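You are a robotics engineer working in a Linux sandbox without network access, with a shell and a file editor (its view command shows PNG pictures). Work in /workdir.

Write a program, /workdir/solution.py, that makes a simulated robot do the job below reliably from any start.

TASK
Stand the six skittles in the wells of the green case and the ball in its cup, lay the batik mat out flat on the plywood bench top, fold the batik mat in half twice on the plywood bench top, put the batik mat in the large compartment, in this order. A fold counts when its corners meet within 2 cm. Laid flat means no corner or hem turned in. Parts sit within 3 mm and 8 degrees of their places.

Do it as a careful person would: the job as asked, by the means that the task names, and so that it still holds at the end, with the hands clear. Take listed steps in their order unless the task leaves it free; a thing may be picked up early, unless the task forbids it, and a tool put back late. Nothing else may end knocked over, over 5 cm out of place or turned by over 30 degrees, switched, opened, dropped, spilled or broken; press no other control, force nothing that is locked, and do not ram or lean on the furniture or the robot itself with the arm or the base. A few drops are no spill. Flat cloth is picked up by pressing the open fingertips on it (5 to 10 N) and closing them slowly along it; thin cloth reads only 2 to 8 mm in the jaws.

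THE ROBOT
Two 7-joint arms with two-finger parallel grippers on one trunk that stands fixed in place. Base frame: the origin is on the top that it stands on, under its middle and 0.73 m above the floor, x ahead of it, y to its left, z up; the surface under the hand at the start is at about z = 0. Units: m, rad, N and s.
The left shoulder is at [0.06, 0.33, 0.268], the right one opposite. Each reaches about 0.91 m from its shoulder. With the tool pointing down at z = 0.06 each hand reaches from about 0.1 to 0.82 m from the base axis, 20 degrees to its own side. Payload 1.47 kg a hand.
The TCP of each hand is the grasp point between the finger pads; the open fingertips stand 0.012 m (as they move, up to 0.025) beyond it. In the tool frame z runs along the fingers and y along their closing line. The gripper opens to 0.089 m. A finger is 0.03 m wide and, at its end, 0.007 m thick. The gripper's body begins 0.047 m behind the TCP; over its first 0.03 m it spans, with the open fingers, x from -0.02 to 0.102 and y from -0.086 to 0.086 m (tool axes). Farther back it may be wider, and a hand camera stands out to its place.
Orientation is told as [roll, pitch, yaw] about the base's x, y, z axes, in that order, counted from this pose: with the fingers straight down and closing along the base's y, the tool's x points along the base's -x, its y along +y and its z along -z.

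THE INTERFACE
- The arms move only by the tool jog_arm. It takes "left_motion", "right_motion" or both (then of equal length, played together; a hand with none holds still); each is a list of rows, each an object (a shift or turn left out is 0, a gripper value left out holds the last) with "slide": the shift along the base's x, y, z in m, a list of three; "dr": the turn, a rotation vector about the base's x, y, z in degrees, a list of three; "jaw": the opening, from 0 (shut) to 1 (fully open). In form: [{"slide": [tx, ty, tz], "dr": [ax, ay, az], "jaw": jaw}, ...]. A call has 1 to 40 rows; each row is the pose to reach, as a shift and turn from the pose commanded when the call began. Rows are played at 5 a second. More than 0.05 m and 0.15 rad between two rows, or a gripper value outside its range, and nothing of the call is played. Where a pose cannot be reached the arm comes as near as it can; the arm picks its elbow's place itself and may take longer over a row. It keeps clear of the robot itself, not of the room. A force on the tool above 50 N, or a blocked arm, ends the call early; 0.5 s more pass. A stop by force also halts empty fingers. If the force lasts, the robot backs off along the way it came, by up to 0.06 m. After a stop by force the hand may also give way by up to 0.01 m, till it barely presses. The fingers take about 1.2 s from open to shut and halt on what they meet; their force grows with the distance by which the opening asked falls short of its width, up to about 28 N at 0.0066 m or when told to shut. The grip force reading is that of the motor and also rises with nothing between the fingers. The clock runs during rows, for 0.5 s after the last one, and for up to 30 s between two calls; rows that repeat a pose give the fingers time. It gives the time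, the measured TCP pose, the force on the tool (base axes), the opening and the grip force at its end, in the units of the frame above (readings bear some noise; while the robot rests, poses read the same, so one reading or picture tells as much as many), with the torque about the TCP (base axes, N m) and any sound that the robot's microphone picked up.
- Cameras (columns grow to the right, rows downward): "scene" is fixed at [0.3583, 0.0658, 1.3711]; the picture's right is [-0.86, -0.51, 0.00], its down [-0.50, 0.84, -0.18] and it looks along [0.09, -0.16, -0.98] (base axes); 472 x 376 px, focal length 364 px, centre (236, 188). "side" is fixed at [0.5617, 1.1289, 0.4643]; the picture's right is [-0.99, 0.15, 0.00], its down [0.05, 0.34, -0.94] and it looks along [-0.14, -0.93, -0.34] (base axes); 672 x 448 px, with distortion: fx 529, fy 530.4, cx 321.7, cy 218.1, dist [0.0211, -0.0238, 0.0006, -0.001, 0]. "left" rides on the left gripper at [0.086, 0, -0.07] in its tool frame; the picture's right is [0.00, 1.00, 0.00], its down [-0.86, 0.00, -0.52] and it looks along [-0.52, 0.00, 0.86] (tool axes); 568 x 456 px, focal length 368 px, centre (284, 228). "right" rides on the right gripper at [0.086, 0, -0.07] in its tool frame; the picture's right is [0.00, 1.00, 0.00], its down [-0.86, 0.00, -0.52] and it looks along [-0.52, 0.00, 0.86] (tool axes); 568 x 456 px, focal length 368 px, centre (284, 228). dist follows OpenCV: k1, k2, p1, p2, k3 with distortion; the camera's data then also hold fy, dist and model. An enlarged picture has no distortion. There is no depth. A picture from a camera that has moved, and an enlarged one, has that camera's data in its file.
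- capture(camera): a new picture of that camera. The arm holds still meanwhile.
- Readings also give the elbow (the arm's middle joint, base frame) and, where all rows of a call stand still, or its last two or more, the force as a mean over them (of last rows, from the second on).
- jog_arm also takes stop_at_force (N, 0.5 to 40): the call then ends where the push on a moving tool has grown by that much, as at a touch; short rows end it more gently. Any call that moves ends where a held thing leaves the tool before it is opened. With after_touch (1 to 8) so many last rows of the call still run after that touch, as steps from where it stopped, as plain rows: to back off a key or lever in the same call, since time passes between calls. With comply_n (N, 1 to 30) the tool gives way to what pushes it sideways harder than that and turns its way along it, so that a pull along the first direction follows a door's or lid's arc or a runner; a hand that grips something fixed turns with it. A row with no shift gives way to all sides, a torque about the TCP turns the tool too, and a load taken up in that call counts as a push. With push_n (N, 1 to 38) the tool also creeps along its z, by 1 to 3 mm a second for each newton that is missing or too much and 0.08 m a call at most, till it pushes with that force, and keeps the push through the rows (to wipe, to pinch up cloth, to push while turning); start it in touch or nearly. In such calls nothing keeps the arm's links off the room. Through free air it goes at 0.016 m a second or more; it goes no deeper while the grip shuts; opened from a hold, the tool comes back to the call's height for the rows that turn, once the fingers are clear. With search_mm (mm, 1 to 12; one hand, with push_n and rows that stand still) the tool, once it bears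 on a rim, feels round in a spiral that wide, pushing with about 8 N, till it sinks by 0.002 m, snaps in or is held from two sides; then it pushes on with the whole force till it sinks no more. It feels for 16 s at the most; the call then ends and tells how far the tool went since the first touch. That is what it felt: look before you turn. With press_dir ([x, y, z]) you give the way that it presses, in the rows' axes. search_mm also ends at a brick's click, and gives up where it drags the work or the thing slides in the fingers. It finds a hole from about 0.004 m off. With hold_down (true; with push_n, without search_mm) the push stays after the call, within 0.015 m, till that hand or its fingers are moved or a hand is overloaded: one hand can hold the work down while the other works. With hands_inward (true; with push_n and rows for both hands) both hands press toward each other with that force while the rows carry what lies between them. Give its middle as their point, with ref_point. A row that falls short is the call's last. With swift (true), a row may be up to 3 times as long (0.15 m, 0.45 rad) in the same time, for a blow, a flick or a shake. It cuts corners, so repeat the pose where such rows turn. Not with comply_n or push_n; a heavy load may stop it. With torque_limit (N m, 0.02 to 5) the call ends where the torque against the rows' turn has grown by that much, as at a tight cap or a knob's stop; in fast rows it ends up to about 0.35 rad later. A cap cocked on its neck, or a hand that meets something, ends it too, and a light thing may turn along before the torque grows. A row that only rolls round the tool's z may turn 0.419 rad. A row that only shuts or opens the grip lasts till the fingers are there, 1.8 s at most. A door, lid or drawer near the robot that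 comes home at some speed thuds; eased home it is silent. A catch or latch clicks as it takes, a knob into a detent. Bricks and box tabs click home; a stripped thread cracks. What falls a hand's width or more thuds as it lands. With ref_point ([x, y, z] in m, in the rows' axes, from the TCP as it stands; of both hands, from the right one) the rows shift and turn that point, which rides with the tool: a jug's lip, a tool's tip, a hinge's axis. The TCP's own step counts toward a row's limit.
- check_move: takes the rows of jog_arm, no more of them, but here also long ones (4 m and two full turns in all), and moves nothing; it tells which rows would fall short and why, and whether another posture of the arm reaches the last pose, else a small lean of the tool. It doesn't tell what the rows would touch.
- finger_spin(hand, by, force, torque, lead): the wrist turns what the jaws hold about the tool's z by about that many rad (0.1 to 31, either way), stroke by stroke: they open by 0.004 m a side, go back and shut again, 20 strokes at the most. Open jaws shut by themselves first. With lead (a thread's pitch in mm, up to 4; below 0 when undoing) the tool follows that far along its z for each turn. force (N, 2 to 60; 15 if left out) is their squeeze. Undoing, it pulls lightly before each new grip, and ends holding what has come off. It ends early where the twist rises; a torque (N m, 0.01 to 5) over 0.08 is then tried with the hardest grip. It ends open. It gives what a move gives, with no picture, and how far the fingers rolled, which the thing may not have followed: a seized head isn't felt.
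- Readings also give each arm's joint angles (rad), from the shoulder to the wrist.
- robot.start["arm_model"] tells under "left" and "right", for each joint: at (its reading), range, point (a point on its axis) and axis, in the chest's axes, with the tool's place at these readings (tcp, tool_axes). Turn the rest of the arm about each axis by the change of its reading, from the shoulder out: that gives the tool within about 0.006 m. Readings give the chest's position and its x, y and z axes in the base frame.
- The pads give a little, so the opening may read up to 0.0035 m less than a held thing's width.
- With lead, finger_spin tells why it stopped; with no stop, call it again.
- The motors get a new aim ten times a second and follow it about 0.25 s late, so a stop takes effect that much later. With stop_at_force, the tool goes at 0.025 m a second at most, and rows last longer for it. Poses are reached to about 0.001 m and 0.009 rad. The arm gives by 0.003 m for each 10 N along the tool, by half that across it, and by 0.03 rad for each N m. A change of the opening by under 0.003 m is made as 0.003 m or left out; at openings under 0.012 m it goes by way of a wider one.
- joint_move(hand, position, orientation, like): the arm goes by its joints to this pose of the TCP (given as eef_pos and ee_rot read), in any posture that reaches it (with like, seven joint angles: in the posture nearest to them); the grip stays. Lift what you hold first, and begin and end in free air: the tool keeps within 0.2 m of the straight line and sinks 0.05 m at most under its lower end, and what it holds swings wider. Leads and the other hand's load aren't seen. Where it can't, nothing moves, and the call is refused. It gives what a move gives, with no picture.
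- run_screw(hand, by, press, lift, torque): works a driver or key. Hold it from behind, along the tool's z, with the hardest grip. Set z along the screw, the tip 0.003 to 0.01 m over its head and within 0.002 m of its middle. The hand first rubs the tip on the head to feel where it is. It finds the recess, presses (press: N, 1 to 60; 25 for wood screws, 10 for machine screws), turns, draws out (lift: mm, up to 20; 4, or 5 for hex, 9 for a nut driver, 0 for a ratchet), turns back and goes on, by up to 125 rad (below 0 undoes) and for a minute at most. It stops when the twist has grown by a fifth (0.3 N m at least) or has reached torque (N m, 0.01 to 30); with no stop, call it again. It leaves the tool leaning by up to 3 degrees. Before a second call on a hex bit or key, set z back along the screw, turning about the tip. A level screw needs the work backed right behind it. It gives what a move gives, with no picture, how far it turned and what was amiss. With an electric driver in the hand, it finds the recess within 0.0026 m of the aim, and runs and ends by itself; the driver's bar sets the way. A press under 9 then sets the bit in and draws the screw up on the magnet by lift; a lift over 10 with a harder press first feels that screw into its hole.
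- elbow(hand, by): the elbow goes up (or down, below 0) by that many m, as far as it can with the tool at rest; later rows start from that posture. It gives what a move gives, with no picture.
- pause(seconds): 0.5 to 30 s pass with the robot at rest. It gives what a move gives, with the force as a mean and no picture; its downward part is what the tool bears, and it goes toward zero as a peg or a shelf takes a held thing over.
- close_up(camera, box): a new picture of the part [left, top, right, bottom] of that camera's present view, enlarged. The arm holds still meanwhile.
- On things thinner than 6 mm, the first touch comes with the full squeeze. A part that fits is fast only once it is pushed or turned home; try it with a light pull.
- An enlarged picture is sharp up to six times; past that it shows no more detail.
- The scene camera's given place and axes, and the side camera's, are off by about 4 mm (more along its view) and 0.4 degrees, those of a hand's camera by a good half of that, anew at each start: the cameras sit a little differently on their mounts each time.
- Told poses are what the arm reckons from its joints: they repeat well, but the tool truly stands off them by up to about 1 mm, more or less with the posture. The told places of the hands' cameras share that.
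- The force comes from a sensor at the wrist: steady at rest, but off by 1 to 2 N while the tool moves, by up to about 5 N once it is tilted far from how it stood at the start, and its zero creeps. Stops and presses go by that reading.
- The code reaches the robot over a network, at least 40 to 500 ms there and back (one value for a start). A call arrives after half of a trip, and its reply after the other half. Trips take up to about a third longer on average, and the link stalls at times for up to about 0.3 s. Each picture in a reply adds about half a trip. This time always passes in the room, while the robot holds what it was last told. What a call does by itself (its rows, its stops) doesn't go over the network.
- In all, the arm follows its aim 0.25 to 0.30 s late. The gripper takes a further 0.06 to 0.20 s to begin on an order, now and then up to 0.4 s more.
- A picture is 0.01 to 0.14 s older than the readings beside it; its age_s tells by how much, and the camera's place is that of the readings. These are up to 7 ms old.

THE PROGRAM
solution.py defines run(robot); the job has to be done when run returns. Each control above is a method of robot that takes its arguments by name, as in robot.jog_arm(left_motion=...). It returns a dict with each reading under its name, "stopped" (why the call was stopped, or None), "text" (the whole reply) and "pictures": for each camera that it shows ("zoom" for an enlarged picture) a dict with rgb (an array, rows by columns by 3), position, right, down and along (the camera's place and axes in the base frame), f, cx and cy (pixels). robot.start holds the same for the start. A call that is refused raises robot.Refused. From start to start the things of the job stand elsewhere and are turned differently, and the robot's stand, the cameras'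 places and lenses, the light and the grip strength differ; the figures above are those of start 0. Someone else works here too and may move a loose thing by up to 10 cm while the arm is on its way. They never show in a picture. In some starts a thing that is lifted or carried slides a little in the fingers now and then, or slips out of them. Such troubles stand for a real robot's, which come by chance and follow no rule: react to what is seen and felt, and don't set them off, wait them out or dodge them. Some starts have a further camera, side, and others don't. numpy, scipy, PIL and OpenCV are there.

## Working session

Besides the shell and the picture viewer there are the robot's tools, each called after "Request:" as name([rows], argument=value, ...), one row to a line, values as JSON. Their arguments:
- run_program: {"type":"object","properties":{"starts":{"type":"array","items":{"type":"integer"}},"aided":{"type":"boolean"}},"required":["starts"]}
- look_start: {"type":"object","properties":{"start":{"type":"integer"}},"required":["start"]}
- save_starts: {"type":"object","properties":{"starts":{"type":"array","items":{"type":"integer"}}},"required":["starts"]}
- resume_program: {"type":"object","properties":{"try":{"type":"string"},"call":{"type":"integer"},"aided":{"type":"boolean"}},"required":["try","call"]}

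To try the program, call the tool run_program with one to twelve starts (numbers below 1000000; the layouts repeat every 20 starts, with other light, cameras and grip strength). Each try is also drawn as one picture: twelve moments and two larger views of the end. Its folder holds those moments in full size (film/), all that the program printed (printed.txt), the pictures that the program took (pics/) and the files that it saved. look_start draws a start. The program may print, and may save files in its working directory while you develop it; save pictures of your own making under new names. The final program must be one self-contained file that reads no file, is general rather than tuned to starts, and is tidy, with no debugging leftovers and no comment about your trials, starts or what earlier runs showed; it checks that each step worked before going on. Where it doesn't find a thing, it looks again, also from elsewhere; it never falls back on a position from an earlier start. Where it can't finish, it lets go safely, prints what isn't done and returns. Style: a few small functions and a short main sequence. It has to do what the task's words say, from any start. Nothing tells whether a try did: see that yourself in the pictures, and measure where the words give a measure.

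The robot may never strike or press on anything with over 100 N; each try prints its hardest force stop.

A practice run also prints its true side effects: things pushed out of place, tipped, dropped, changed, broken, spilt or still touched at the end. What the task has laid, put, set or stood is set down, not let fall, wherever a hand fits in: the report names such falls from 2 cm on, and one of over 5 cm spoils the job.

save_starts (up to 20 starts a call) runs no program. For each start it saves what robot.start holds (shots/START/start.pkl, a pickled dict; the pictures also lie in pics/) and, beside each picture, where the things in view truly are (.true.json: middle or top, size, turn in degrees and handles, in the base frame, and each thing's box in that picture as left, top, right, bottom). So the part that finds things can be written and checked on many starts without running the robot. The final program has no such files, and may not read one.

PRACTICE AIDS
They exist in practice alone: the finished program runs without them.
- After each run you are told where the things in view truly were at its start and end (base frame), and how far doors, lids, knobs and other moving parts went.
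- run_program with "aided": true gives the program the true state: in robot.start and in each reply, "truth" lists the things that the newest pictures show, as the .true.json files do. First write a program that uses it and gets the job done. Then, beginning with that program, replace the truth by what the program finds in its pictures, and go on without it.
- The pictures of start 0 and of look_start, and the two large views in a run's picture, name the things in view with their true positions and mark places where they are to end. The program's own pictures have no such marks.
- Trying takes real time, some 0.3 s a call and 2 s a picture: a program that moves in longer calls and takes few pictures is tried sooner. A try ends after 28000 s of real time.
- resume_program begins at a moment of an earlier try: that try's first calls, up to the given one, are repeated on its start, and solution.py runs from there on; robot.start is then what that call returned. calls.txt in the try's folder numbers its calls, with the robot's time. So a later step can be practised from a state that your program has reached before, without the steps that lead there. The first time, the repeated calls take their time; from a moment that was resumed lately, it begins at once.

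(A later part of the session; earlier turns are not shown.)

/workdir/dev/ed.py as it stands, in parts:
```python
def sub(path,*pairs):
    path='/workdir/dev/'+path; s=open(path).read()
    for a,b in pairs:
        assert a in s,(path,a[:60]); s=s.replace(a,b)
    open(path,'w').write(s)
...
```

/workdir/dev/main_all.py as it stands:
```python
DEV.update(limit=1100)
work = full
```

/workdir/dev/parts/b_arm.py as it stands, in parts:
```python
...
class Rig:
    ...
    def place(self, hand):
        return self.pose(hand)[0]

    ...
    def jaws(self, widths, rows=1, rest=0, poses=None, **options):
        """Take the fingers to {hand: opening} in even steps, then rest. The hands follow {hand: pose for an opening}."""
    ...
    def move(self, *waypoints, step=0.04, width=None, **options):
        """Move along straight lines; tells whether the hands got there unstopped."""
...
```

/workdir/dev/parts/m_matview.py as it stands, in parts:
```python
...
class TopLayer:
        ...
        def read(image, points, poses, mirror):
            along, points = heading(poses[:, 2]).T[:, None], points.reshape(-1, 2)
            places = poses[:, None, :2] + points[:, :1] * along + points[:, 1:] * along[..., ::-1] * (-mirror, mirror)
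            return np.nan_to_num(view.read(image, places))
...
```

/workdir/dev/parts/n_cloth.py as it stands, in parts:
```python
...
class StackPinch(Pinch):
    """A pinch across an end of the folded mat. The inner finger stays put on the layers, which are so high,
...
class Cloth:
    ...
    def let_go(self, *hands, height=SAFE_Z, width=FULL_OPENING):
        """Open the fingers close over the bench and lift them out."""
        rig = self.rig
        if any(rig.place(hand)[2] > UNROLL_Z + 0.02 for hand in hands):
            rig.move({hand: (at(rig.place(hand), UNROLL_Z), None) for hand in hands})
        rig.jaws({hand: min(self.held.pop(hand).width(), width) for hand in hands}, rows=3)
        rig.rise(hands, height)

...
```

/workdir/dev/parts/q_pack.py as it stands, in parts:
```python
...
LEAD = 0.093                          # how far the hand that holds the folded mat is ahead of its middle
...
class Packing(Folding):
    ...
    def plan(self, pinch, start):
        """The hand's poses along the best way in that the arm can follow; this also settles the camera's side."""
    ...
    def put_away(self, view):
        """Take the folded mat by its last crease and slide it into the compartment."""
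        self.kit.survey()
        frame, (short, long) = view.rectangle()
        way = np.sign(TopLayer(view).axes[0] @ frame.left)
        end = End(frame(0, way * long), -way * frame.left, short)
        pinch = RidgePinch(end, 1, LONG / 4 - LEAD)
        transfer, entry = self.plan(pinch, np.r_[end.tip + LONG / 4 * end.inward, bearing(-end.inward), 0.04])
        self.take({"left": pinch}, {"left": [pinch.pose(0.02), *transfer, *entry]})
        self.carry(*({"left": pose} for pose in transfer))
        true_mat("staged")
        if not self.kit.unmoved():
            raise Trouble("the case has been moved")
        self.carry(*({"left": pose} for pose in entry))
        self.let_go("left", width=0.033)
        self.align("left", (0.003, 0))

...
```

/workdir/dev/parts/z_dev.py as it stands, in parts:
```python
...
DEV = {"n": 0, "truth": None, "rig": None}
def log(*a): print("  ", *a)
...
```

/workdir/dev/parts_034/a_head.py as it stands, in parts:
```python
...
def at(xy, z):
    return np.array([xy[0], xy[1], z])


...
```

View /workdir/dev/m1.png

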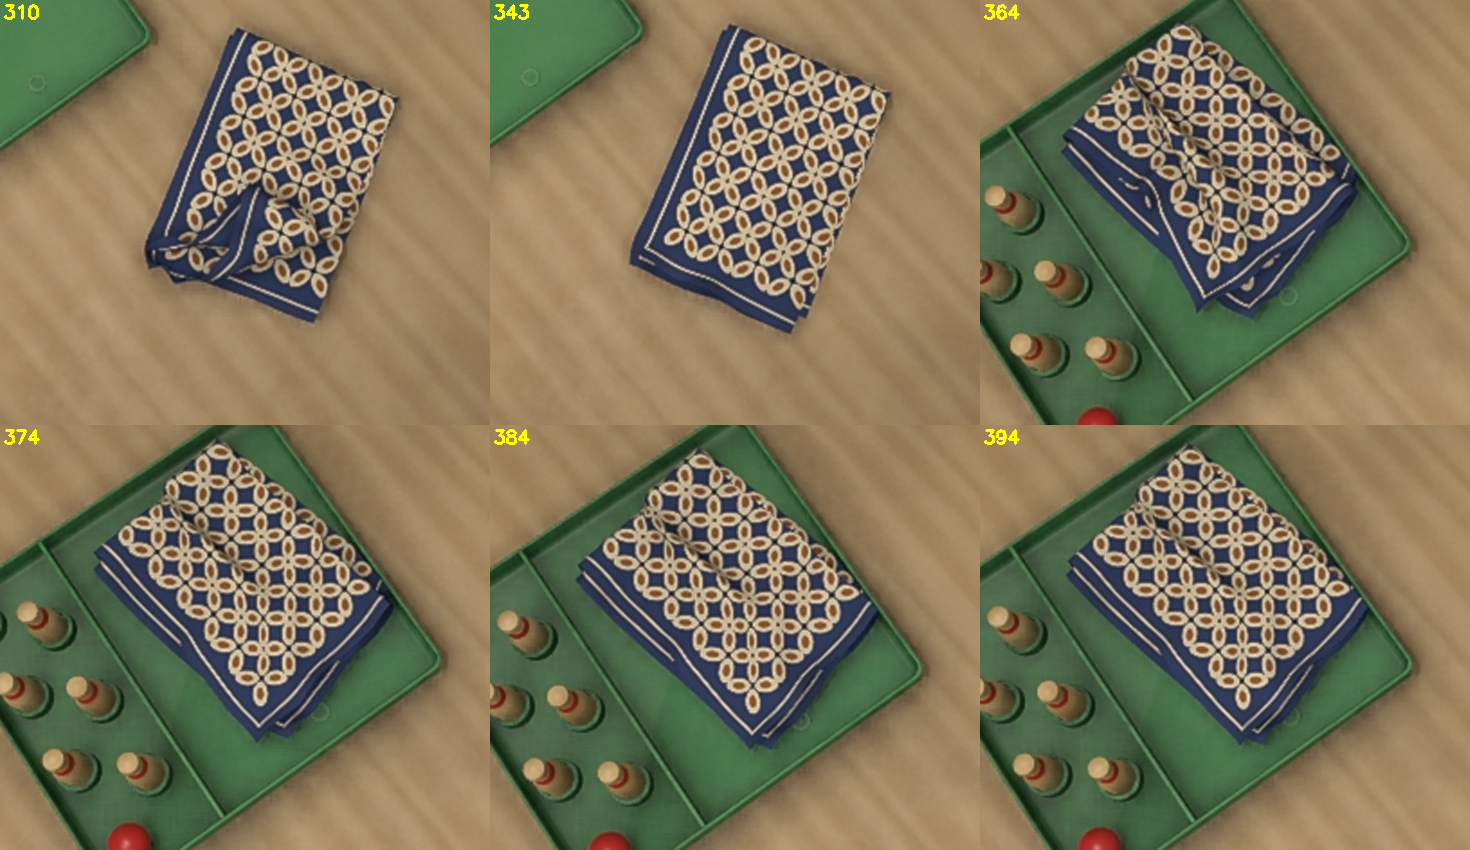

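```bash
cd /workdir; grep -nE "LEAD =|StackPinch|let_go|last =|bend =|rise =" dev/parts_034/q_pack.py; python3 - <<'E'
exec(open('/workdir/dev/ed.py').read())
sub('parts/q_pack.py',
("""        transfer, entry = self.plan(""","""        log(pinch := pack_variant(pinch) or pinch)
        transfer, entry = self.plan("""),
("""        self.let_go("left", width=0.033)
""","""        log(unpinch(self, pinch))
        self.let_go("left", width=0.033)
"""))
open('/workdir/dev/parts/z_dev.py','a').write('''def pack_variant(pinch):
    global LEAD
    if DEV["start"] % 2:
        pinch = StackPinch(pinch.spot, 1, 0.036); pinch.height, pinch.thickness, LEAD = 0.004, (0.003, 0.022), 0.072
        return pinch
    pinch.width = lambda: 0.032
def unpinch(mat, pinch):
    rig = mat.rig
    if isinstance(pinch, RidgePinch):
        rig.move({"left": (at(rig.place("left"), 0.03), None)}, stop_at_force=3)
        rig.jaws({"left": 0.0}, rest=4, push_n=6)
        rig.jaws({"left": 0.042}, 9, 2, push_n=6)
        rig.move({"left": (at(rig.place("left"), 0.05), None)})
''')
E
dev/mk.sh dev/main_all.py
```

```text
5:LEAD = 0.073                          # how far the hand that holds the folded mat is ahead of its middle
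34:            last = [np.r_[goal(-0.04, 0), end, 0.07], np.r_[goal(0.012, 0), end, 0.05]]
40:                bend = np.r_[goal(-back, side), angle, 0.085] - LEAD * forward
43:                rise = np.r_[stage[:3], 0.085] + 0.025 * forward
90:        pinch = StackPinch(end, 1, 0.036, 4)
98:        self.let_go("left", width=0.033)
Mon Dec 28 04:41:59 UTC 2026
```

Request:
run_program(starts=[100,101,102,103,104,105,106,107,108,109,110,111], aided=true)

```text
start 100: the program ran to its end; ended at 1149 s after 509 calls; force stops 0; side effects: none; picture: runs/069_start100/film.png
truly, at the start (base frame, m): green game case middle [0.752, 0.179, 0.012], turned 23.0 degrees; red ball middle [0.829, 0.265, 0.02], turned 23.0 degrees; wooden skittle middle [0.667, 0.149, 0.041], turned 23.0 degrees; wooden skittle middle [0.727, 0.179, 0.041], turned 23.0 degrees; wooden skittle middle [0.792, 0.201, 0.041], turned 23.0 degrees; wooden skittle middle [0.637, 0.233, 0.041], turned 23.0 degrees; wooden skittle middle [0.701, 0.255, 0.041], turned 23.0 degrees; wooden skittle middle [0.762, 0.286, 0.041], turned 23.0 degrees; batik mat middle [0.32, 0.182, 0.023], its own corners [[0.356, 0.086, 0.001], [0.202, 0.17, 0.005], [0.238, 0.152, 0.013], [0.426, 0.184, 0.001]], 24% lying open; plywood bench top top [0.546, -0.058, 0.0], turned -180.0 degrees; large compartment top [0.733, 0.223, 0.004], turned 23.0 degrees
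truly, at the end (base frame, m): green game case middle [0.752, 0.179, 0.012], turned 23.0 degrees; red ball middle [0.896, 0.111, 0.024], turned 15.0 degrees; wooden skittle middle [0.702, 0.026, 0.041], turned 23.0 degrees; wooden skittle middle [0.718, 0.078, 0.041], turned 23.0 degrees; wooden skittle middle [0.783, 0.105, 0.041], turned 23.0 degrees; wooden skittle middle [0.848, 0.132, 0.041], turned 23.0 degrees; wooden skittle middle [0.832, 0.08, 0.041], turned 23.0 degrees; wooden skittle middle [0.767, 0.052, 0.041], turned 23.0 degrees; batik mat middle [0.46, -0.038, 0.003], its own corners [[0.609, -0.2, 0.009], [0.437, 0.172, 0.007], [0.425, 0.18, 0.001], [0.6, -0.194, 0.001]], 51% lying open; plywood bench top top [0.546, -0.058, 0.0], turned -180.0 degrees; large compartment top [0.733, 0.223, 0.004], turned 23.0 degrees
S! S F12/11 [r24:-1,11=80/78] [a0:11,8=32/32] [a0:11,8=31/31] [a0:11,8=31/31] G31/31 [a13:54,2=78/78] P!78/78 S F16/14 | Not done: dev time limit.

start 101: the program ran to its end; ended at 624 s after 353 calls; force stops 0; side effects: none; picture: runs/069_start101/film.png
truly, at the start (base frame, m): green game case middle [0.67, 0.118, 0.012], turned -121.0 degrees; red ball middle [0.659, 0.002, 0.02], turned -121.0 degrees; wooden skittle middle [0.721, 0.193, 0.041], turned -121.0 degrees; wooden skittle middle [0.69, 0.132, 0.041], turned -121.0 degrees; wooden skittle middle [0.651, 0.076, 0.041], turned -121.0 degrees; wooden skittle middle [0.795, 0.142, 0.041], turned -121.0 degrees; wooden skittle middle [0.756, 0.086, 0.041], turned -121.0 degrees; wooden skittle middle [0.725, 0.025, 0.041], turned -121.0 degrees; batik mat middle [0.402, 0.193, 0.02], its own corners [[0.424, 0.097, 0.001], [0.299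, 0.166, 0.007], [0.273, 0.288, 0.001], [0.489, 0.212, 0.003]], 28% lying open; plywood bench top top [0.546, -0.058, 0.0], turned -180.0 degrees; large compartment top [0.712, 0.093, 0.004], turned -121.0 degrees
truly, at the end (base frame, m): green game case middle [0.67, 0.118, 0.012], turned -121.0 degrees; red ball middle [0.514, 0.087, 0.024], turned 75.0 degrees; wooden skittle middle [0.619, 0.271, 0.041], turned -121.0 degrees; wooden skittle middle [0.638, 0.22, 0.041], turned -121.0 degrees; wooden skittle middle [0.602, 0.16, 0.041], turned -121.0 degrees; wooden skittle middle [0.566, 0.099, 0.041], turned -121.0 degrees; wooden skittle middle [0.546, 0.151, 0.041], turned -122.0 degrees; wooden skittle middle [0.583, 0.211, 0.041], turned -122.0 degrees; batik mat middle [0.703, 0.086, 0.008], its own corners [[0.591, 0.042, 0.009], [0.591, 0.05, 0.017], [0.591, 0.052, 0.016], [0.59, 0.04, 0.005]], 26% lying open; plywood bench top top [0.546, -0.058, 0.0], turned -180.0 degrees; large compartment top [0.712, 0.093, 0.004], turned -121.0 degrees
S! S F5/4 [r0:7,-4=20/11] [a0:7,-2=15/12] G15/12 [a0:18,-6=24/22] [a0:10,-1=17/13] [a0:9,-0=16/12] P16/12 | Done: the skittles, the ball and the folded mat are in the case.

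start 102: the program ran to its end; ended at 1121 s after 536 calls; force stops 0; side effects: none; picture: runs/069_start102/film.png
truly, at the start (base frame, m): green game case middle [0.739, 0.164, 0.012], turned 15.0 degrees; red ball middle [0.828, 0.239, 0.02], turned 15.0 degrees; wooden skittle middle [0.651, 0.146, 0.041], turned 15.0 degrees; wooden skittle middle [0.715, 0.168, 0.041], turned 15.0 degrees; wooden skittle middle [0.782, 0.181, 0.041], turned 15.0 degrees; wooden skittle middle [0.633, 0.235, 0.041], turned 15.0 degrees; wooden skittle middle [0.7, 0.247, 0.041], turned 15.0 degrees; wooden skittle middle [0.764, 0.269, 0.041], turned 15.0 degrees; batik mat middle [0.324, 0.147, 0.021], its own corners [[0.401, 0.094, 0.001], [0.233, 0.108, 0.004], [0.307, 0.098, 0.045], [0.437, 0.228, 0.001]], 24% lying open; plywood bench top top [0.546, -0.058, 0.0], turned -180.0 degrees; large compartment top [0.727, 0.211, 0.004], turned 15.0 degrees; teal t-shirt middle [0.895, -0.201, 0.032], its own corners (two of the hem, then the upper outer ends) [[0.891, -0.122, 0.001], [0.899, -0.194, 0.001], [0.797, -0.25, 0.001], [0.972, -0.146, 0.001]], the middle of its top edge [0.873, -0.284, 0.005], 20% lying open
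truly, at the end (base frame, m): green game case middle [0.739, 0.164, 0.012], turned 15.0 degrees; red ball middle [0.872, 0.077, 0.024], turned 31.0 degrees; wooden skittle middle [0.668, 0.02, 0.041], turned 15.0 degrees; wooden skittle middle [0.692, 0.07, 0.041], turned 15.0 degrees; wooden skittle middle [0.758, 0.087, 0.041], turned 15.0 degrees; wooden skittle middle [0.827, 0.104, 0.041], turned 14.0 degrees; wooden skittle middle [0.804, 0.055, 0.041], turned 14.0 degrees; wooden skittle middle [0.736, 0.037, 0.041], turned 14.0 degrees; batik mat middle [0.531, -0.03, 0.01], its own corners [[0.644, -0.174, 0.004], [0.404, 0.03, 0.014], [0.458, 0.186, 0.001], [0.542, -0.198, 0.006]], 34% lying open; plywood bench top top [0.546, -0.058, 0.0], turned -180.0 degrees; large compartment top [0.727, 0.211, 0.004], turned 15.0 degrees
S! S F10/9 [r15:-12,-10=25/21] [a0:-13,6=26/25] [a0:-11,6=25/24] [a0:-10,6=26/25] G26/25 [a1:11,10=21/20] [a0:7,1=22/22] P!22/22 P!22/22 P!22/22 S! | Looking again, since there is no way to slide the mat into the case. Looking again, since there is no way to slide the mat into the case. Not done: dev time limit.

start 103: the program ran to its end; ended at 1153 s after 636 calls; force stops 0; side effects: none; picture: runs/069_start103/film.png
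truly, at the start (base frame, m): green game case middle [0.736, 0.163, 0.012], turned 97.0 degrees; red ball middle [0.673, 0.261, 0.02], turned 97.0 degrees; wooden skittle middle [0.743, 0.073, 0.041], turned 97.0 degrees; wooden skittle middle [0.729, 0.14, 0.041], turned 97.0 degrees; wooden skittle middle [0.725, 0.208, 0.041], turned 97.0 degrees; wooden skittle middle [0.653, 0.066, 0.041], turned 97.0 degrees; wooden skittle middle [0.649, 0.134, 0.041], turned 97.0 degrees; wooden skittle middle [0.635, 0.201, 0.041], turned 97.0 degrees; batik mat middle [0.325, 0.119, 0.024], its own corners [[0.391, 0.056, 0.001], [0.235, 0.086, 0.001], [0.296, 0.063, 0.032], [0.433, 0.177, 0.001]], 22% lying open; plywood bench top top [0.546, -0.058, 0.0], turned -180.0 degrees; large compartment top [0.688, 0.157, 0.004], turned 97.0 degrees
truly, at the end (base frame, m): green game case middle [0.736, 0.163, 0.012], turned 98.0 degrees; red ball middle [0.839, 0.285, 0.024], turned -94.0 degrees; wooden skittle middle [0.87, 0.074, 0.041], turned 96.0 degrees; wooden skittle middle [0.824, 0.105, 0.041], turned 97.0 degrees; wooden skittle middle [0.816, 0.174, 0.041], turned 97.0 degrees; wooden skittle middle [0.806, 0.244, 0.041], turned 98.0 degrees; wooden skittle middle [0.852, 0.214, 0.041], turned 97.0 degrees; wooden skittle middle [0.861, 0.145, 0.041], turned 96.0 degrees; batik mat middle [0.421, -0.081, 0.001], its own corners [[0.636, -0.202, 0.001], [0.471, 0.158, 0.007], [0.213, 0.049, 0.003], [0.377, -0.313, 0.001]], 97% lying open; plywood bench top top [0.546, -0.058, 0.0], turned -180.0 degrees; large compartment top [0.688, 0.157, 0.004], turned 98.0 degrees
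S F18/16 [r20:-23,8=70/70] [a5:-5,25=32/32] [a12:-5,8=32/32] G!32/32 S! S F17/17 [r0:21,-0=28/28] [a0:22,-2=30/28] [a0:22,-2=30/28] [a0:21,-2=29/28] G!30/28 S! | Not done: dev time limit.

start 104: the program ran to its end; ended at 1167 s after 617 calls; force stops 0; side effects: none; picture: runs/069_start104/film.png
truly, at the start (base frame, m): green game case middle [0.697, 0.163, 0.012], turned 106.0 degrees; red ball middle [0.62, 0.25, 0.02], turned 106.0 degrees; wooden skittle middle [0.717, 0.075, 0.041], turned 106.0 degrees; wooden skittle middle [0.694, 0.139, 0.041], turned 106.0 degrees; wooden skittle middle [0.679, 0.206, 0.041], turned 106.0 degrees; wooden skittle middle [0.63, 0.055, 0.041], turned 106.0 degrees; wooden skittle middle [0.615, 0.121, 0.041], turned 106.0 degrees; wooden skittle middle [0.592, 0.185, 0.041], turned 106.0 degrees; batik mat middle [0.346, 0.2, 0.026], its own corners [[0.374, 0.107, 0.001], [0.243, 0.173, 0.016], [0.29, 0.169, 0.051], [0.44, 0.221, 0.001]], 21% lying open; plywood bench top top [0.546, -0.058, 0.0], turned -180.0 degrees; large compartment top [0.65, 0.149, 0.004], turned 106.0 degrees
truly, at the end (base frame, m): green game case middle [0.697, 0.163, 0.012], turned 106.0 degrees; red ball middle [0.78, 0.299, 0.024], turned 97.0 degrees; wooden skittle middle [0.843, 0.097, 0.041], turned 106.0 degrees; wooden skittle middle [0.793, 0.119, 0.041], turned 107.0 degrees; wooden skittle middle [0.773, 0.186, 0.041], turned 106.0 degrees; wooden skittle middle [0.755, 0.253, 0.041], turned 102.0 degrees; wooden skittle middle [0.805, 0.231, 0.041], turned 106.0 degrees; wooden skittle middle [0.824, 0.164, 0.041], turned 106.0 degrees; batik mat middle [0.402, -0.061, 0.008], its own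 corners [[0.432, -0.312, 0.018], [0.393, -0.025, 0.001], [0.328, 0.175, 0.008], [0.476, -0.072, 0.001]], 38% lying open; plywood bench top top [0.546, -0.058, 0.0], turned -180.0 degrees; large compartment top [0.651, 0.149, 0.004], turned 106.0 degrees
S! S! S! S F34/34 [r0:1,6=25/23] [a0:1,5=22/21] G22/21 [a2:32,23=33/33] [a0:15,-4=26/25] [a1:12,-2=27/26] P!26/25 [a12:-17,9=51/51] P!51/51 | Looking again, since the mat is not to be seen. Not done: the mat is not to be seen.

start 105: the program ran to its end; ended at 626 s after 370 calls; force stops 0; side effects: none; picture: runs/069_start105/film.png
truly, at the start (base frame, m): green game case middle [0.713, 0.185, 0.012], turned -62.0 degrees; red ball middle [0.806, 0.116, 0.02], turned -62.0 degrees; wooden skittle middle [0.675, 0.267, 0.041], turned -62.0 degrees; wooden skittle middle [0.712, 0.209, 0.041], turned -62.0 degrees; wooden skittle middle [0.739, 0.147, 0.041], turned -62.0 degrees; wooden skittle middle [0.757, 0.305, 0.041], turned -62.0 degrees; wooden skittle middle [0.785, 0.242, 0.041], turned -62.0 degrees; wooden skittle middle [0.821, 0.185, 0.041], turned -62.0 degrees; batik mat middle [0.378, 0.125, 0.019], its own corners [[0.401, 0.021, 0.001], [0.266, 0.122, 0.002], [0.347, 0.109, 0.033], [0.472, 0.089, 0.001]], 27% lying open; plywood bench top top [0.546, -0.058, 0.0], turned -180.0 degrees; large compartment top [0.756, 0.208, 0.004], turned -62.0 degrees
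truly, at the end (base frame, m): green game case middle [0.713, 0.185, 0.012], turned -62.0 degrees; red ball middle [0.659, 0.036, 0.024], turned -79.0 degrees; wooden skittle middle [0.556, 0.222, 0.041], turned -51.0 degrees; wooden skittle middle [0.61, 0.21, 0.041], turned -62.0 degrees; wooden skittle middle [0.643, 0.147, 0.041], turned -62.0 degrees; wooden skittle middle [0.675, 0.086, 0.041], turned -62.0 degrees; wooden skittle middle [0.622, 0.097, 0.041], turned -54.0 degrees; wooden skittle middle [0.588, 0.16, 0.041], turned -62.0 degrees; batik mat middle [0.756, 0.212, 0.009], its own corners [[0.735, 0.089, 0.011], [0.738, 0.1, 0.007], [0.749, 0.089, 0.005], [0.735, 0.104, 0.024]], 26% lying open; plywood bench top top [0.546, -0.058, 0.0], turned -180.0 degrees; large compartment top [0.756, 0.208, 0.004], turned -62.0 degrees
S F12/12 [r0:12,-5=33/28] [a0:11,-8=30/24] [a0:11,-7=29/23] [a0:11,-8=29/23] G29/23 [a0:26,-2=42/38] [a0:10,3=28/21] P28/21 | Done: the skittles, the ball and the folded mat are in the case.

start 106: the program ran to its end; ended at 1103 s after 534 calls; force stops 0; side effects: none; picture: runs/069_start106/film.png
truly, at the start (base frame, m): green game case middle [0.662, 0.142, 0.012], turned 123.0 degrees; red ball middle [0.563, 0.203, 0.02], turned 123.0 degrees; wooden skittle middle [0.707, 0.064, 0.041], turned 123.0 degrees; wooden skittle middle [0.666, 0.118, 0.041], turned 123.0 degrees; wooden skittle middle [0.633, 0.178, 0.041], turned 123.0 degrees; wooden skittle middle [0.628, 0.019, 0.041], turned 123.0 degrees; wooden skittle middle [0.596, 0.079, 0.041], turned 123.0 degrees; wooden skittle middle [0.555, 0.134, 0.041], turned 123.0 degrees; batik mat middle [0.382, 0.223, 0.024],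 its own corners [[0.395, 0.164, 0.001], [0.288, 0.248, 0.009], [0.334, 0.202, 0.045], [0.497, 0.197, 0.003]], 24% lying open; plywood bench top top [0.546, -0.058, 0.0], turned -180.0 degrees; large compartment top [0.621, 0.116, 0.004], turned 123.0 degrees
truly, at the end (base frame, m): green game case middle [0.643, 0.128, 0.012], turned 124.0 degrees; red ball middle [0.68, 0.283, 0.024], turned -61.0 degrees; wooden skittle middle [0.802, 0.111, 0.041], turned 124.0 degrees; wooden skittle middle [0.747, 0.116, 0.041], turned 124.0 degrees; wooden skittle middle [0.71, 0.173, 0.041], turned 123.0 degrees; wooden skittle middle [0.671, 0.231, 0.041], turned 124.0 degrees; wooden skittle middle [0.724, 0.227, 0.041], turned 123.0 degrees; wooden skittle middle [0.762, 0.168, 0.041], turned 123.0 degrees; batik mat middle [0.409, -0.09, 0.002], its own corners [[0.622, -0.207, 0.001], [0.414, 0.123, 0.001], [0.199, 0.028, 0.001], [0.369, -0.324, 0.024]], 95% lying open; plywood bench top top [0.546, -0.058, 0.0], turned -180.0 degrees; large compartment top [0.603, 0.101, 0.004], turned 124.0 degrees
S F12/8 [r0:6,-1=21/13] [a0:6,-1=18/12] G18/12 [a1:30,14=37/37] [a19:2,5=47/33] P!47/33 S! S! S! | Not done: dev time limit.

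start 107: the program ran to its end; ended at 665 s after 335 calls; force stops 0; side effects: none; picture: runs/069_start107/film.png
truly, at the start (base frame, m): green game case middle [0.729, 0.181, 0.012], turned 165.0 degrees; red ball middle [0.615, 0.159, 0.02], turned 165.0 degrees; wooden skittle middle [0.815, 0.154, 0.041], turned 165.0 degrees; wooden skittle middle [0.748, 0.166, 0.041], turned 165.0 degrees; wooden skittle middle [0.683, 0.188, 0.041], turned 165.0 degrees; wooden skittle middle [0.788, 0.068, 0.041], turned 165.0 degrees; wooden skittle middle [0.723, 0.09, 0.041], turned 165.0 degrees; wooden skittle middle [0.656, 0.102, 0.041], turned 165.0 degrees; batik mat middle [0.335, 0.125, 0.023], its own corners [[0.357, 0.07, 0.001], [0.234, 0.123, 0.002], [0.301, 0.097, 0.042], [0.459, 0.107, 0.003]], 22% lying open; plywood bench top top [0.546, -0.058, 0.0], turned -180.0 degrees; large compartment top [0.717, 0.134, 0.004], turned 165.0 degrees
truly, at the end (base frame, m): green game case middle [0.729, 0.181, 0.012], turned 165.0 degrees; red ball middle [0.655, 0.322, 0.024], turned 169.0 degrees; wooden skittle middle [0.86, 0.273, 0.041], turned 161.0 degrees; wooden skittle middle [0.817, 0.241, 0.041], turned 165.0 degrees; wooden skittle middle [0.749, 0.257, 0.041], turned 161.0 degrees; wooden skittle middle [0.681, 0.276, 0.041], turned 166.0 degrees; wooden skittle middle [0.727, 0.308, 0.041], turned 166.0 degrees; wooden skittle middle [0.794, 0.291, 0.041], turned 165.0 degrees; batik mat middle [0.713, 0.132, 0.008], its own corners [[0.63, 0.218, 0.005], [0.638, 0.211, 0.012], [0.634, 0.221, 0.009], [0.631, 0.222, 0.007]], 26% lying open; plywood bench top top [0.546, -0.058, 0.0], turned -180.0 degrees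; large compartment top [0.717, 0.134, 0.004], turned 165.0 degrees
S F18/16 [r13:-3,2=85/83] [a0:-1,4=15/15] G15/15 [a1:16,-2=20/19] [a1:7,1=14/13] P14/13 | Done: the skittles, the ball and the folded mat are in the case.

start 108: the program ran to its end; ended at 1140 s after 623 calls; force stops 0; side effects: none; picture: runs/069_start108/film.png
truly, at the start (base frame, m): green game case middle [0.733, 0.167, 0.012], turned 45.0 degrees; red ball middle [0.772, 0.277, 0.02], turned 45.0 degrees; wooden skittle middle [0.665, 0.108, 0.041], turned 45.0 degrees; wooden skittle middle [0.71, 0.159, 0.041], turned 45.0 degrees; wooden skittle middle [0.762, 0.203, 0.041], turned 45.0 degrees; wooden skittle middle [0.606, 0.175, 0.041], turned 45.0 degrees; wooden skittle middle [0.658, 0.219, 0.041], turned 45.0 degrees; wooden skittle middle [0.702, 0.271, 0.041], turned 45.0 degrees; batik mat middle [0.406, 0.116, 0.022], its own corners [[0.473, 0.056, 0.001], [0.313, 0.05, 0.022], [0.36, 0.042, 0.047], [0.457, 0.191, 0.001]], 21% lying open; plywood bench top top [0.546, -0.058, 0.0], turned -180.0 degrees; large compartment top [0.699, 0.202, 0.004], turned 45.0 degrees
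truly, at the end (base frame, m): green game case middle [0.733, 0.167, 0.012], turned 45.0 degrees; red ball middle [0.892, 0.159, 0.024], turned 34.0 degrees; wooden skittle middle [0.745, 0.007, 0.041], turned 45.0 degrees; wooden skittle middle [0.74, 0.062, 0.041], turned 45.0 degrees; wooden skittle middle [0.79, 0.111, 0.041], turned 44.0 degrees; wooden skittle middle [0.839, 0.16, 0.041], turned 45.0 degrees; wooden skittle middle [0.844, 0.106, 0.041], turned 45.0 degrees; wooden skittle middle [0.794, 0.057, 0.041], turned 45.0 degrees; batik mat middle [0.516, -0.04, 0.01], its own corners [[0.439, 0.005, 0.001], [0.511, -0.225, 0.001], [0.652, -0.121, 0.001], [0.409, 0.129, 0.001]], 40% lying open; plywood bench top top [0.546, -0.058, 0.0], turned -180.0 degrees; large compartment top [0.699, 0.202, 0.004], turned 45.0 degrees
S! S! S F25/25 [r3:11,2=33/29] [a0:9,-4=35/35] [a0:9,-3=35/35] [a0:9,-3=35/35] G35/35 [a15:-13,10=50/49] P!50/49 S! S! | Not done: dev time limit.

start 109: the program ran to its end; ended at 695 s after 401 calls; force stops 0; side effects: none; picture: runs/069_start109/film.png
truly, at the start (base frame, m): green game case middle [0.706, 0.209, 0.012], turned -177.0 degrees; red ball middle [0.605, 0.153, 0.02], turned -177.0 degrees; wooden skittle middle [0.797, 0.209, 0.041], turned -177.0 degrees; wooden skittle middle [0.729, 0.2, 0.041], turned -177.0 degrees; wooden skittle middle [0.661, 0.201, 0.041], turned -177.0 degrees; wooden skittle middle [0.797, 0.119, 0.041], turned -177.0 degrees; wooden skittle middle [0.729, 0.12, 0.041], turned -177.0 degrees; wooden skittle middle [0.661, 0.111, 0.041], turned -177.0 degrees; batik mat middle [0.361, 0.127, 0.021], its own corners [[0.419, 0.076, 0.002], [0.281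, 0.091, 0.003], [0.323, 0.128, 0.052], [0.474, 0.17, 0.001]], 22% lying open; plywood bench top top [0.546, -0.058, 0.0], turned -180.0 degrees; large compartment top [0.709, 0.161, 0.004], turned -177.0 degrees; teal t-shirt middle [0.895, -0.201, 0.032], its own corners (two of the hem, then the upper outer ends) [[0.891, -0.122, 0.001], [0.899, -0.194, 0.001], [0.797, -0.25, 0.001], [0.972, -0.146, 0.001]], the middle of its top edge [0.873, -0.284, 0.005], 20% lying open
truly, at the end (base frame, m): green game case middle [0.707, 0.209, 0.012], turned -177.0 degrees; red ball middle [0.593, 0.321, 0.024], turned -169.0 degrees; wooden skittle middle [0.804, 0.337, 0.041], turned -176.0 degrees; wooden skittle middle [0.772, 0.293, 0.041], turned -176.0 degrees; wooden skittle middle [0.703, 0.289, 0.041], turned -176.0 degrees; wooden skittle middle [0.632, 0.284, 0.041], turned -177.0 degrees; wooden skittle middle [0.664, 0.328, 0.041], turned -179.0 degrees; wooden skittle middle [0.735, 0.332, 0.041], turned -170.0 degrees; batik mat middle [0.719, 0.153, 0.008], its own corners [[0.614, 0.209, 0.011], [0.629, 0.198, 0.008], [0.619, 0.215, 0.019], [0.612, 0.206, 0.011]], 26% lying open; plywood bench top top [0.546, -0.058, 0.0], turned -180.0 degrees; large compartment top [0.709, 0.161, 0.004], turned -177.0 degrees
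S! S! S F16/9 [r0:5,-2=35/22] [a0:3,-3=23/20] G23/20 [a0:8,-2=23/20] P23/20 | Done: the skittles, the ball and the folded mat are in the case.

start 110: the program ran to its end; ended at 1244 s after 628 calls; force stops 0; side effects: none; picture: runs/069_start110/film.png
truly, at the start (base frame, m): green game case middle [0.667, 0.127, 0.012], turned 172.0 degrees; red ball middle [0.556, 0.092, 0.02], turned 172.0 degrees; wooden skittle middle [0.755, 0.11, 0.041], turned 172.0 degrees; wooden skittle middle [0.687, 0.114, 0.041], turned 172.0 degrees; wooden skittle middle [0.621, 0.128, 0.041], turned 172.0 degrees; wooden skittle middle [0.738, 0.021, 0.041], turned 172.0 degrees; wooden skittle middle [0.672, 0.036, 0.041], turned 172.0 degrees; wooden skittle middle [0.604, 0.04, 0.041], turned 172.0 degrees; batik mat middle [0.438, 0.165, 0.021], its own corners [[0.494, 0.091, 0.001], [0.332, 0.145, 0.001], [0.384, 0.111, 0.019], [0.538, 0.197, 0.001]], 22% lying open; plywood bench top top [0.546, -0.058, 0.0], turned -180.0 degrees; large compartment top [0.66, 0.079, 0.004], turned 172.0 degrees
truly, at the end (base frame, m): green game case middle [0.667, 0.127, 0.012], turned 172.0 degrees; red ball middle [0.577, 0.258, 0.024], turned -179.0 degrees; wooden skittle middle [0.787, 0.233, 0.041], turned 173.0 degrees; wooden skittle middle [0.748, 0.197, 0.041], turned 172.0 degrees; wooden skittle middle [0.679, 0.206, 0.041], turned 172.0 degrees; wooden skittle middle [0.608, 0.216, 0.041], turned 172.0 degrees; wooden skittle middle [0.65, 0.253, 0.041], turned 171.0 degrees; wooden skittle middle [0.719, 0.243, 0.041], turned 172.0 degrees; batik mat middle [0.394, -0.103, 0.002], its own corners [[0.445, 0.143, 0.012], [0.606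, -0.214, 0.005], [0.347, -0.354, 0.001], [0.19, 0.022, 0.01]], 96% lying open; plywood bench top top [0.546, -0.058, 0.0], turned -180.0 degrees; large compartment top [0.661, 0.079, 0.004], turned 172.0 degrees
S! S F9/9 [r1:6,10=23/14] [a1:6,8=14/12] [a1:6,8=14/12] [a1:6,8=14/12] G14/12 [a0:20,4=24/21] [a1:9,1=17/9] P!17/9 P!17/9 P!17/9 S! S | Looking again, since there is no way to slide the mat into the case. Looking again, since there is no way to slide the mat into the case. Not done: dev time limit.

start 111: the program ran to its end; ended at 605 s after 338 calls; force stops 0; side effects: none; picture: runs/069_start111/film.png
truly, at the start (base frame, m): green game case middle [0.716, 0.14, 0.012], turned 112.0 degrees; red ball middle [0.63, 0.219, 0.02], turned 112.0 degrees; wooden skittle middle [0.745, 0.055, 0.041], turned 112.0 degrees; wooden skittle middle [0.715, 0.116, 0.041], turned 112.0 degrees; wooden skittle middle [0.694, 0.181, 0.041], turned 112.0 degrees; wooden skittle middle [0.659, 0.026, 0.041], turned 112.0 degrees; wooden skittle middle [0.639, 0.091, 0.041], turned 112.0 degrees; wooden skittle middle [0.609, 0.152, 0.041], turned 112.0 degrees; batik mat middle [0.421, 0.144, 0.022], its own corners [[0.475, 0.079, 0.001], [0.336, 0.08, 0.002], [0.38, 0.086, 0.047], [0.533, 0.174, 0.022]], 20% lying open; plywood bench top top [0.546, -0.058, 0.0], turned -180.0 degrees; large compartment top [0.671, 0.122, 0.004], turned 112.0 degrees
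truly, at the end (base frame, m): green game case middle [0.716, 0.14, 0.012], turned 112.0 degrees; red ball middle [0.786, 0.283, 0.024], turned 102.0 degrees; wooden skittle middle [0.868, 0.088, 0.041], turned 112.0 degrees; wooden skittle middle [0.817, 0.106, 0.041], turned 112.0 degrees; wooden skittle middle [0.791, 0.17, 0.041], turned 112.0 degrees; wooden skittle middle [0.765, 0.235, 0.041], turned 112.0 degrees; wooden skittle middle [0.816, 0.218, 0.041], turned 112.0 degrees; wooden skittle middle [0.842, 0.154, 0.041], turned 112.0 degrees; batik mat middle [0.646, 0.118, 0.009], its own corners [[0.608, 0.034, 0.049], [0.605, 0.023, 0.034], [0.608, 0.02, 0.038], [0.613, 0.026, 0.041]], 25% lying open; plywood bench top top [0.546, -0.058, 0.0], turned -180.0 degrees; large compartment top [0.671, 0.122, 0.004], turned 112.0 degrees
S! S F7/7 [r0:5,5=18/9] [a0:4,4=12/7] G12/7 [a2:16,-6=22/21] [a1:9,-2=19/14] P19/14 | Done: the skittles, the ball and the folded mat are in the case.
```

```bash
cd /workdir; wc -l dev/parts/*; ls runs | tail -15
```

```text
   83 dev/parts/a_head.py
  256 dev/parts/b_arm.py
   87 dev/parts/c_view.py
   61 dev/parts/d_bench.py
  145 dev/parts/e_caseview.py
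  238 dev/parts/f_kit.py
  223 dev/parts/m_matview.py
  235 dev/parts/n_cloth.py
  136 dev/parts/o_spread.py
   88 dev/parts/p_fold.py
   95 dev/parts/q_pack.py
   44 dev/parts/r_main.py
   93 dev/parts/z_dev.py
 1784 total
066_start30
067_start30
068_start30
069_start100
069_start101
069_start102
069_start103
069_start104
069_start105
069_start106
069_start107
069_start108
069_start109
069_start110
069_start111
```

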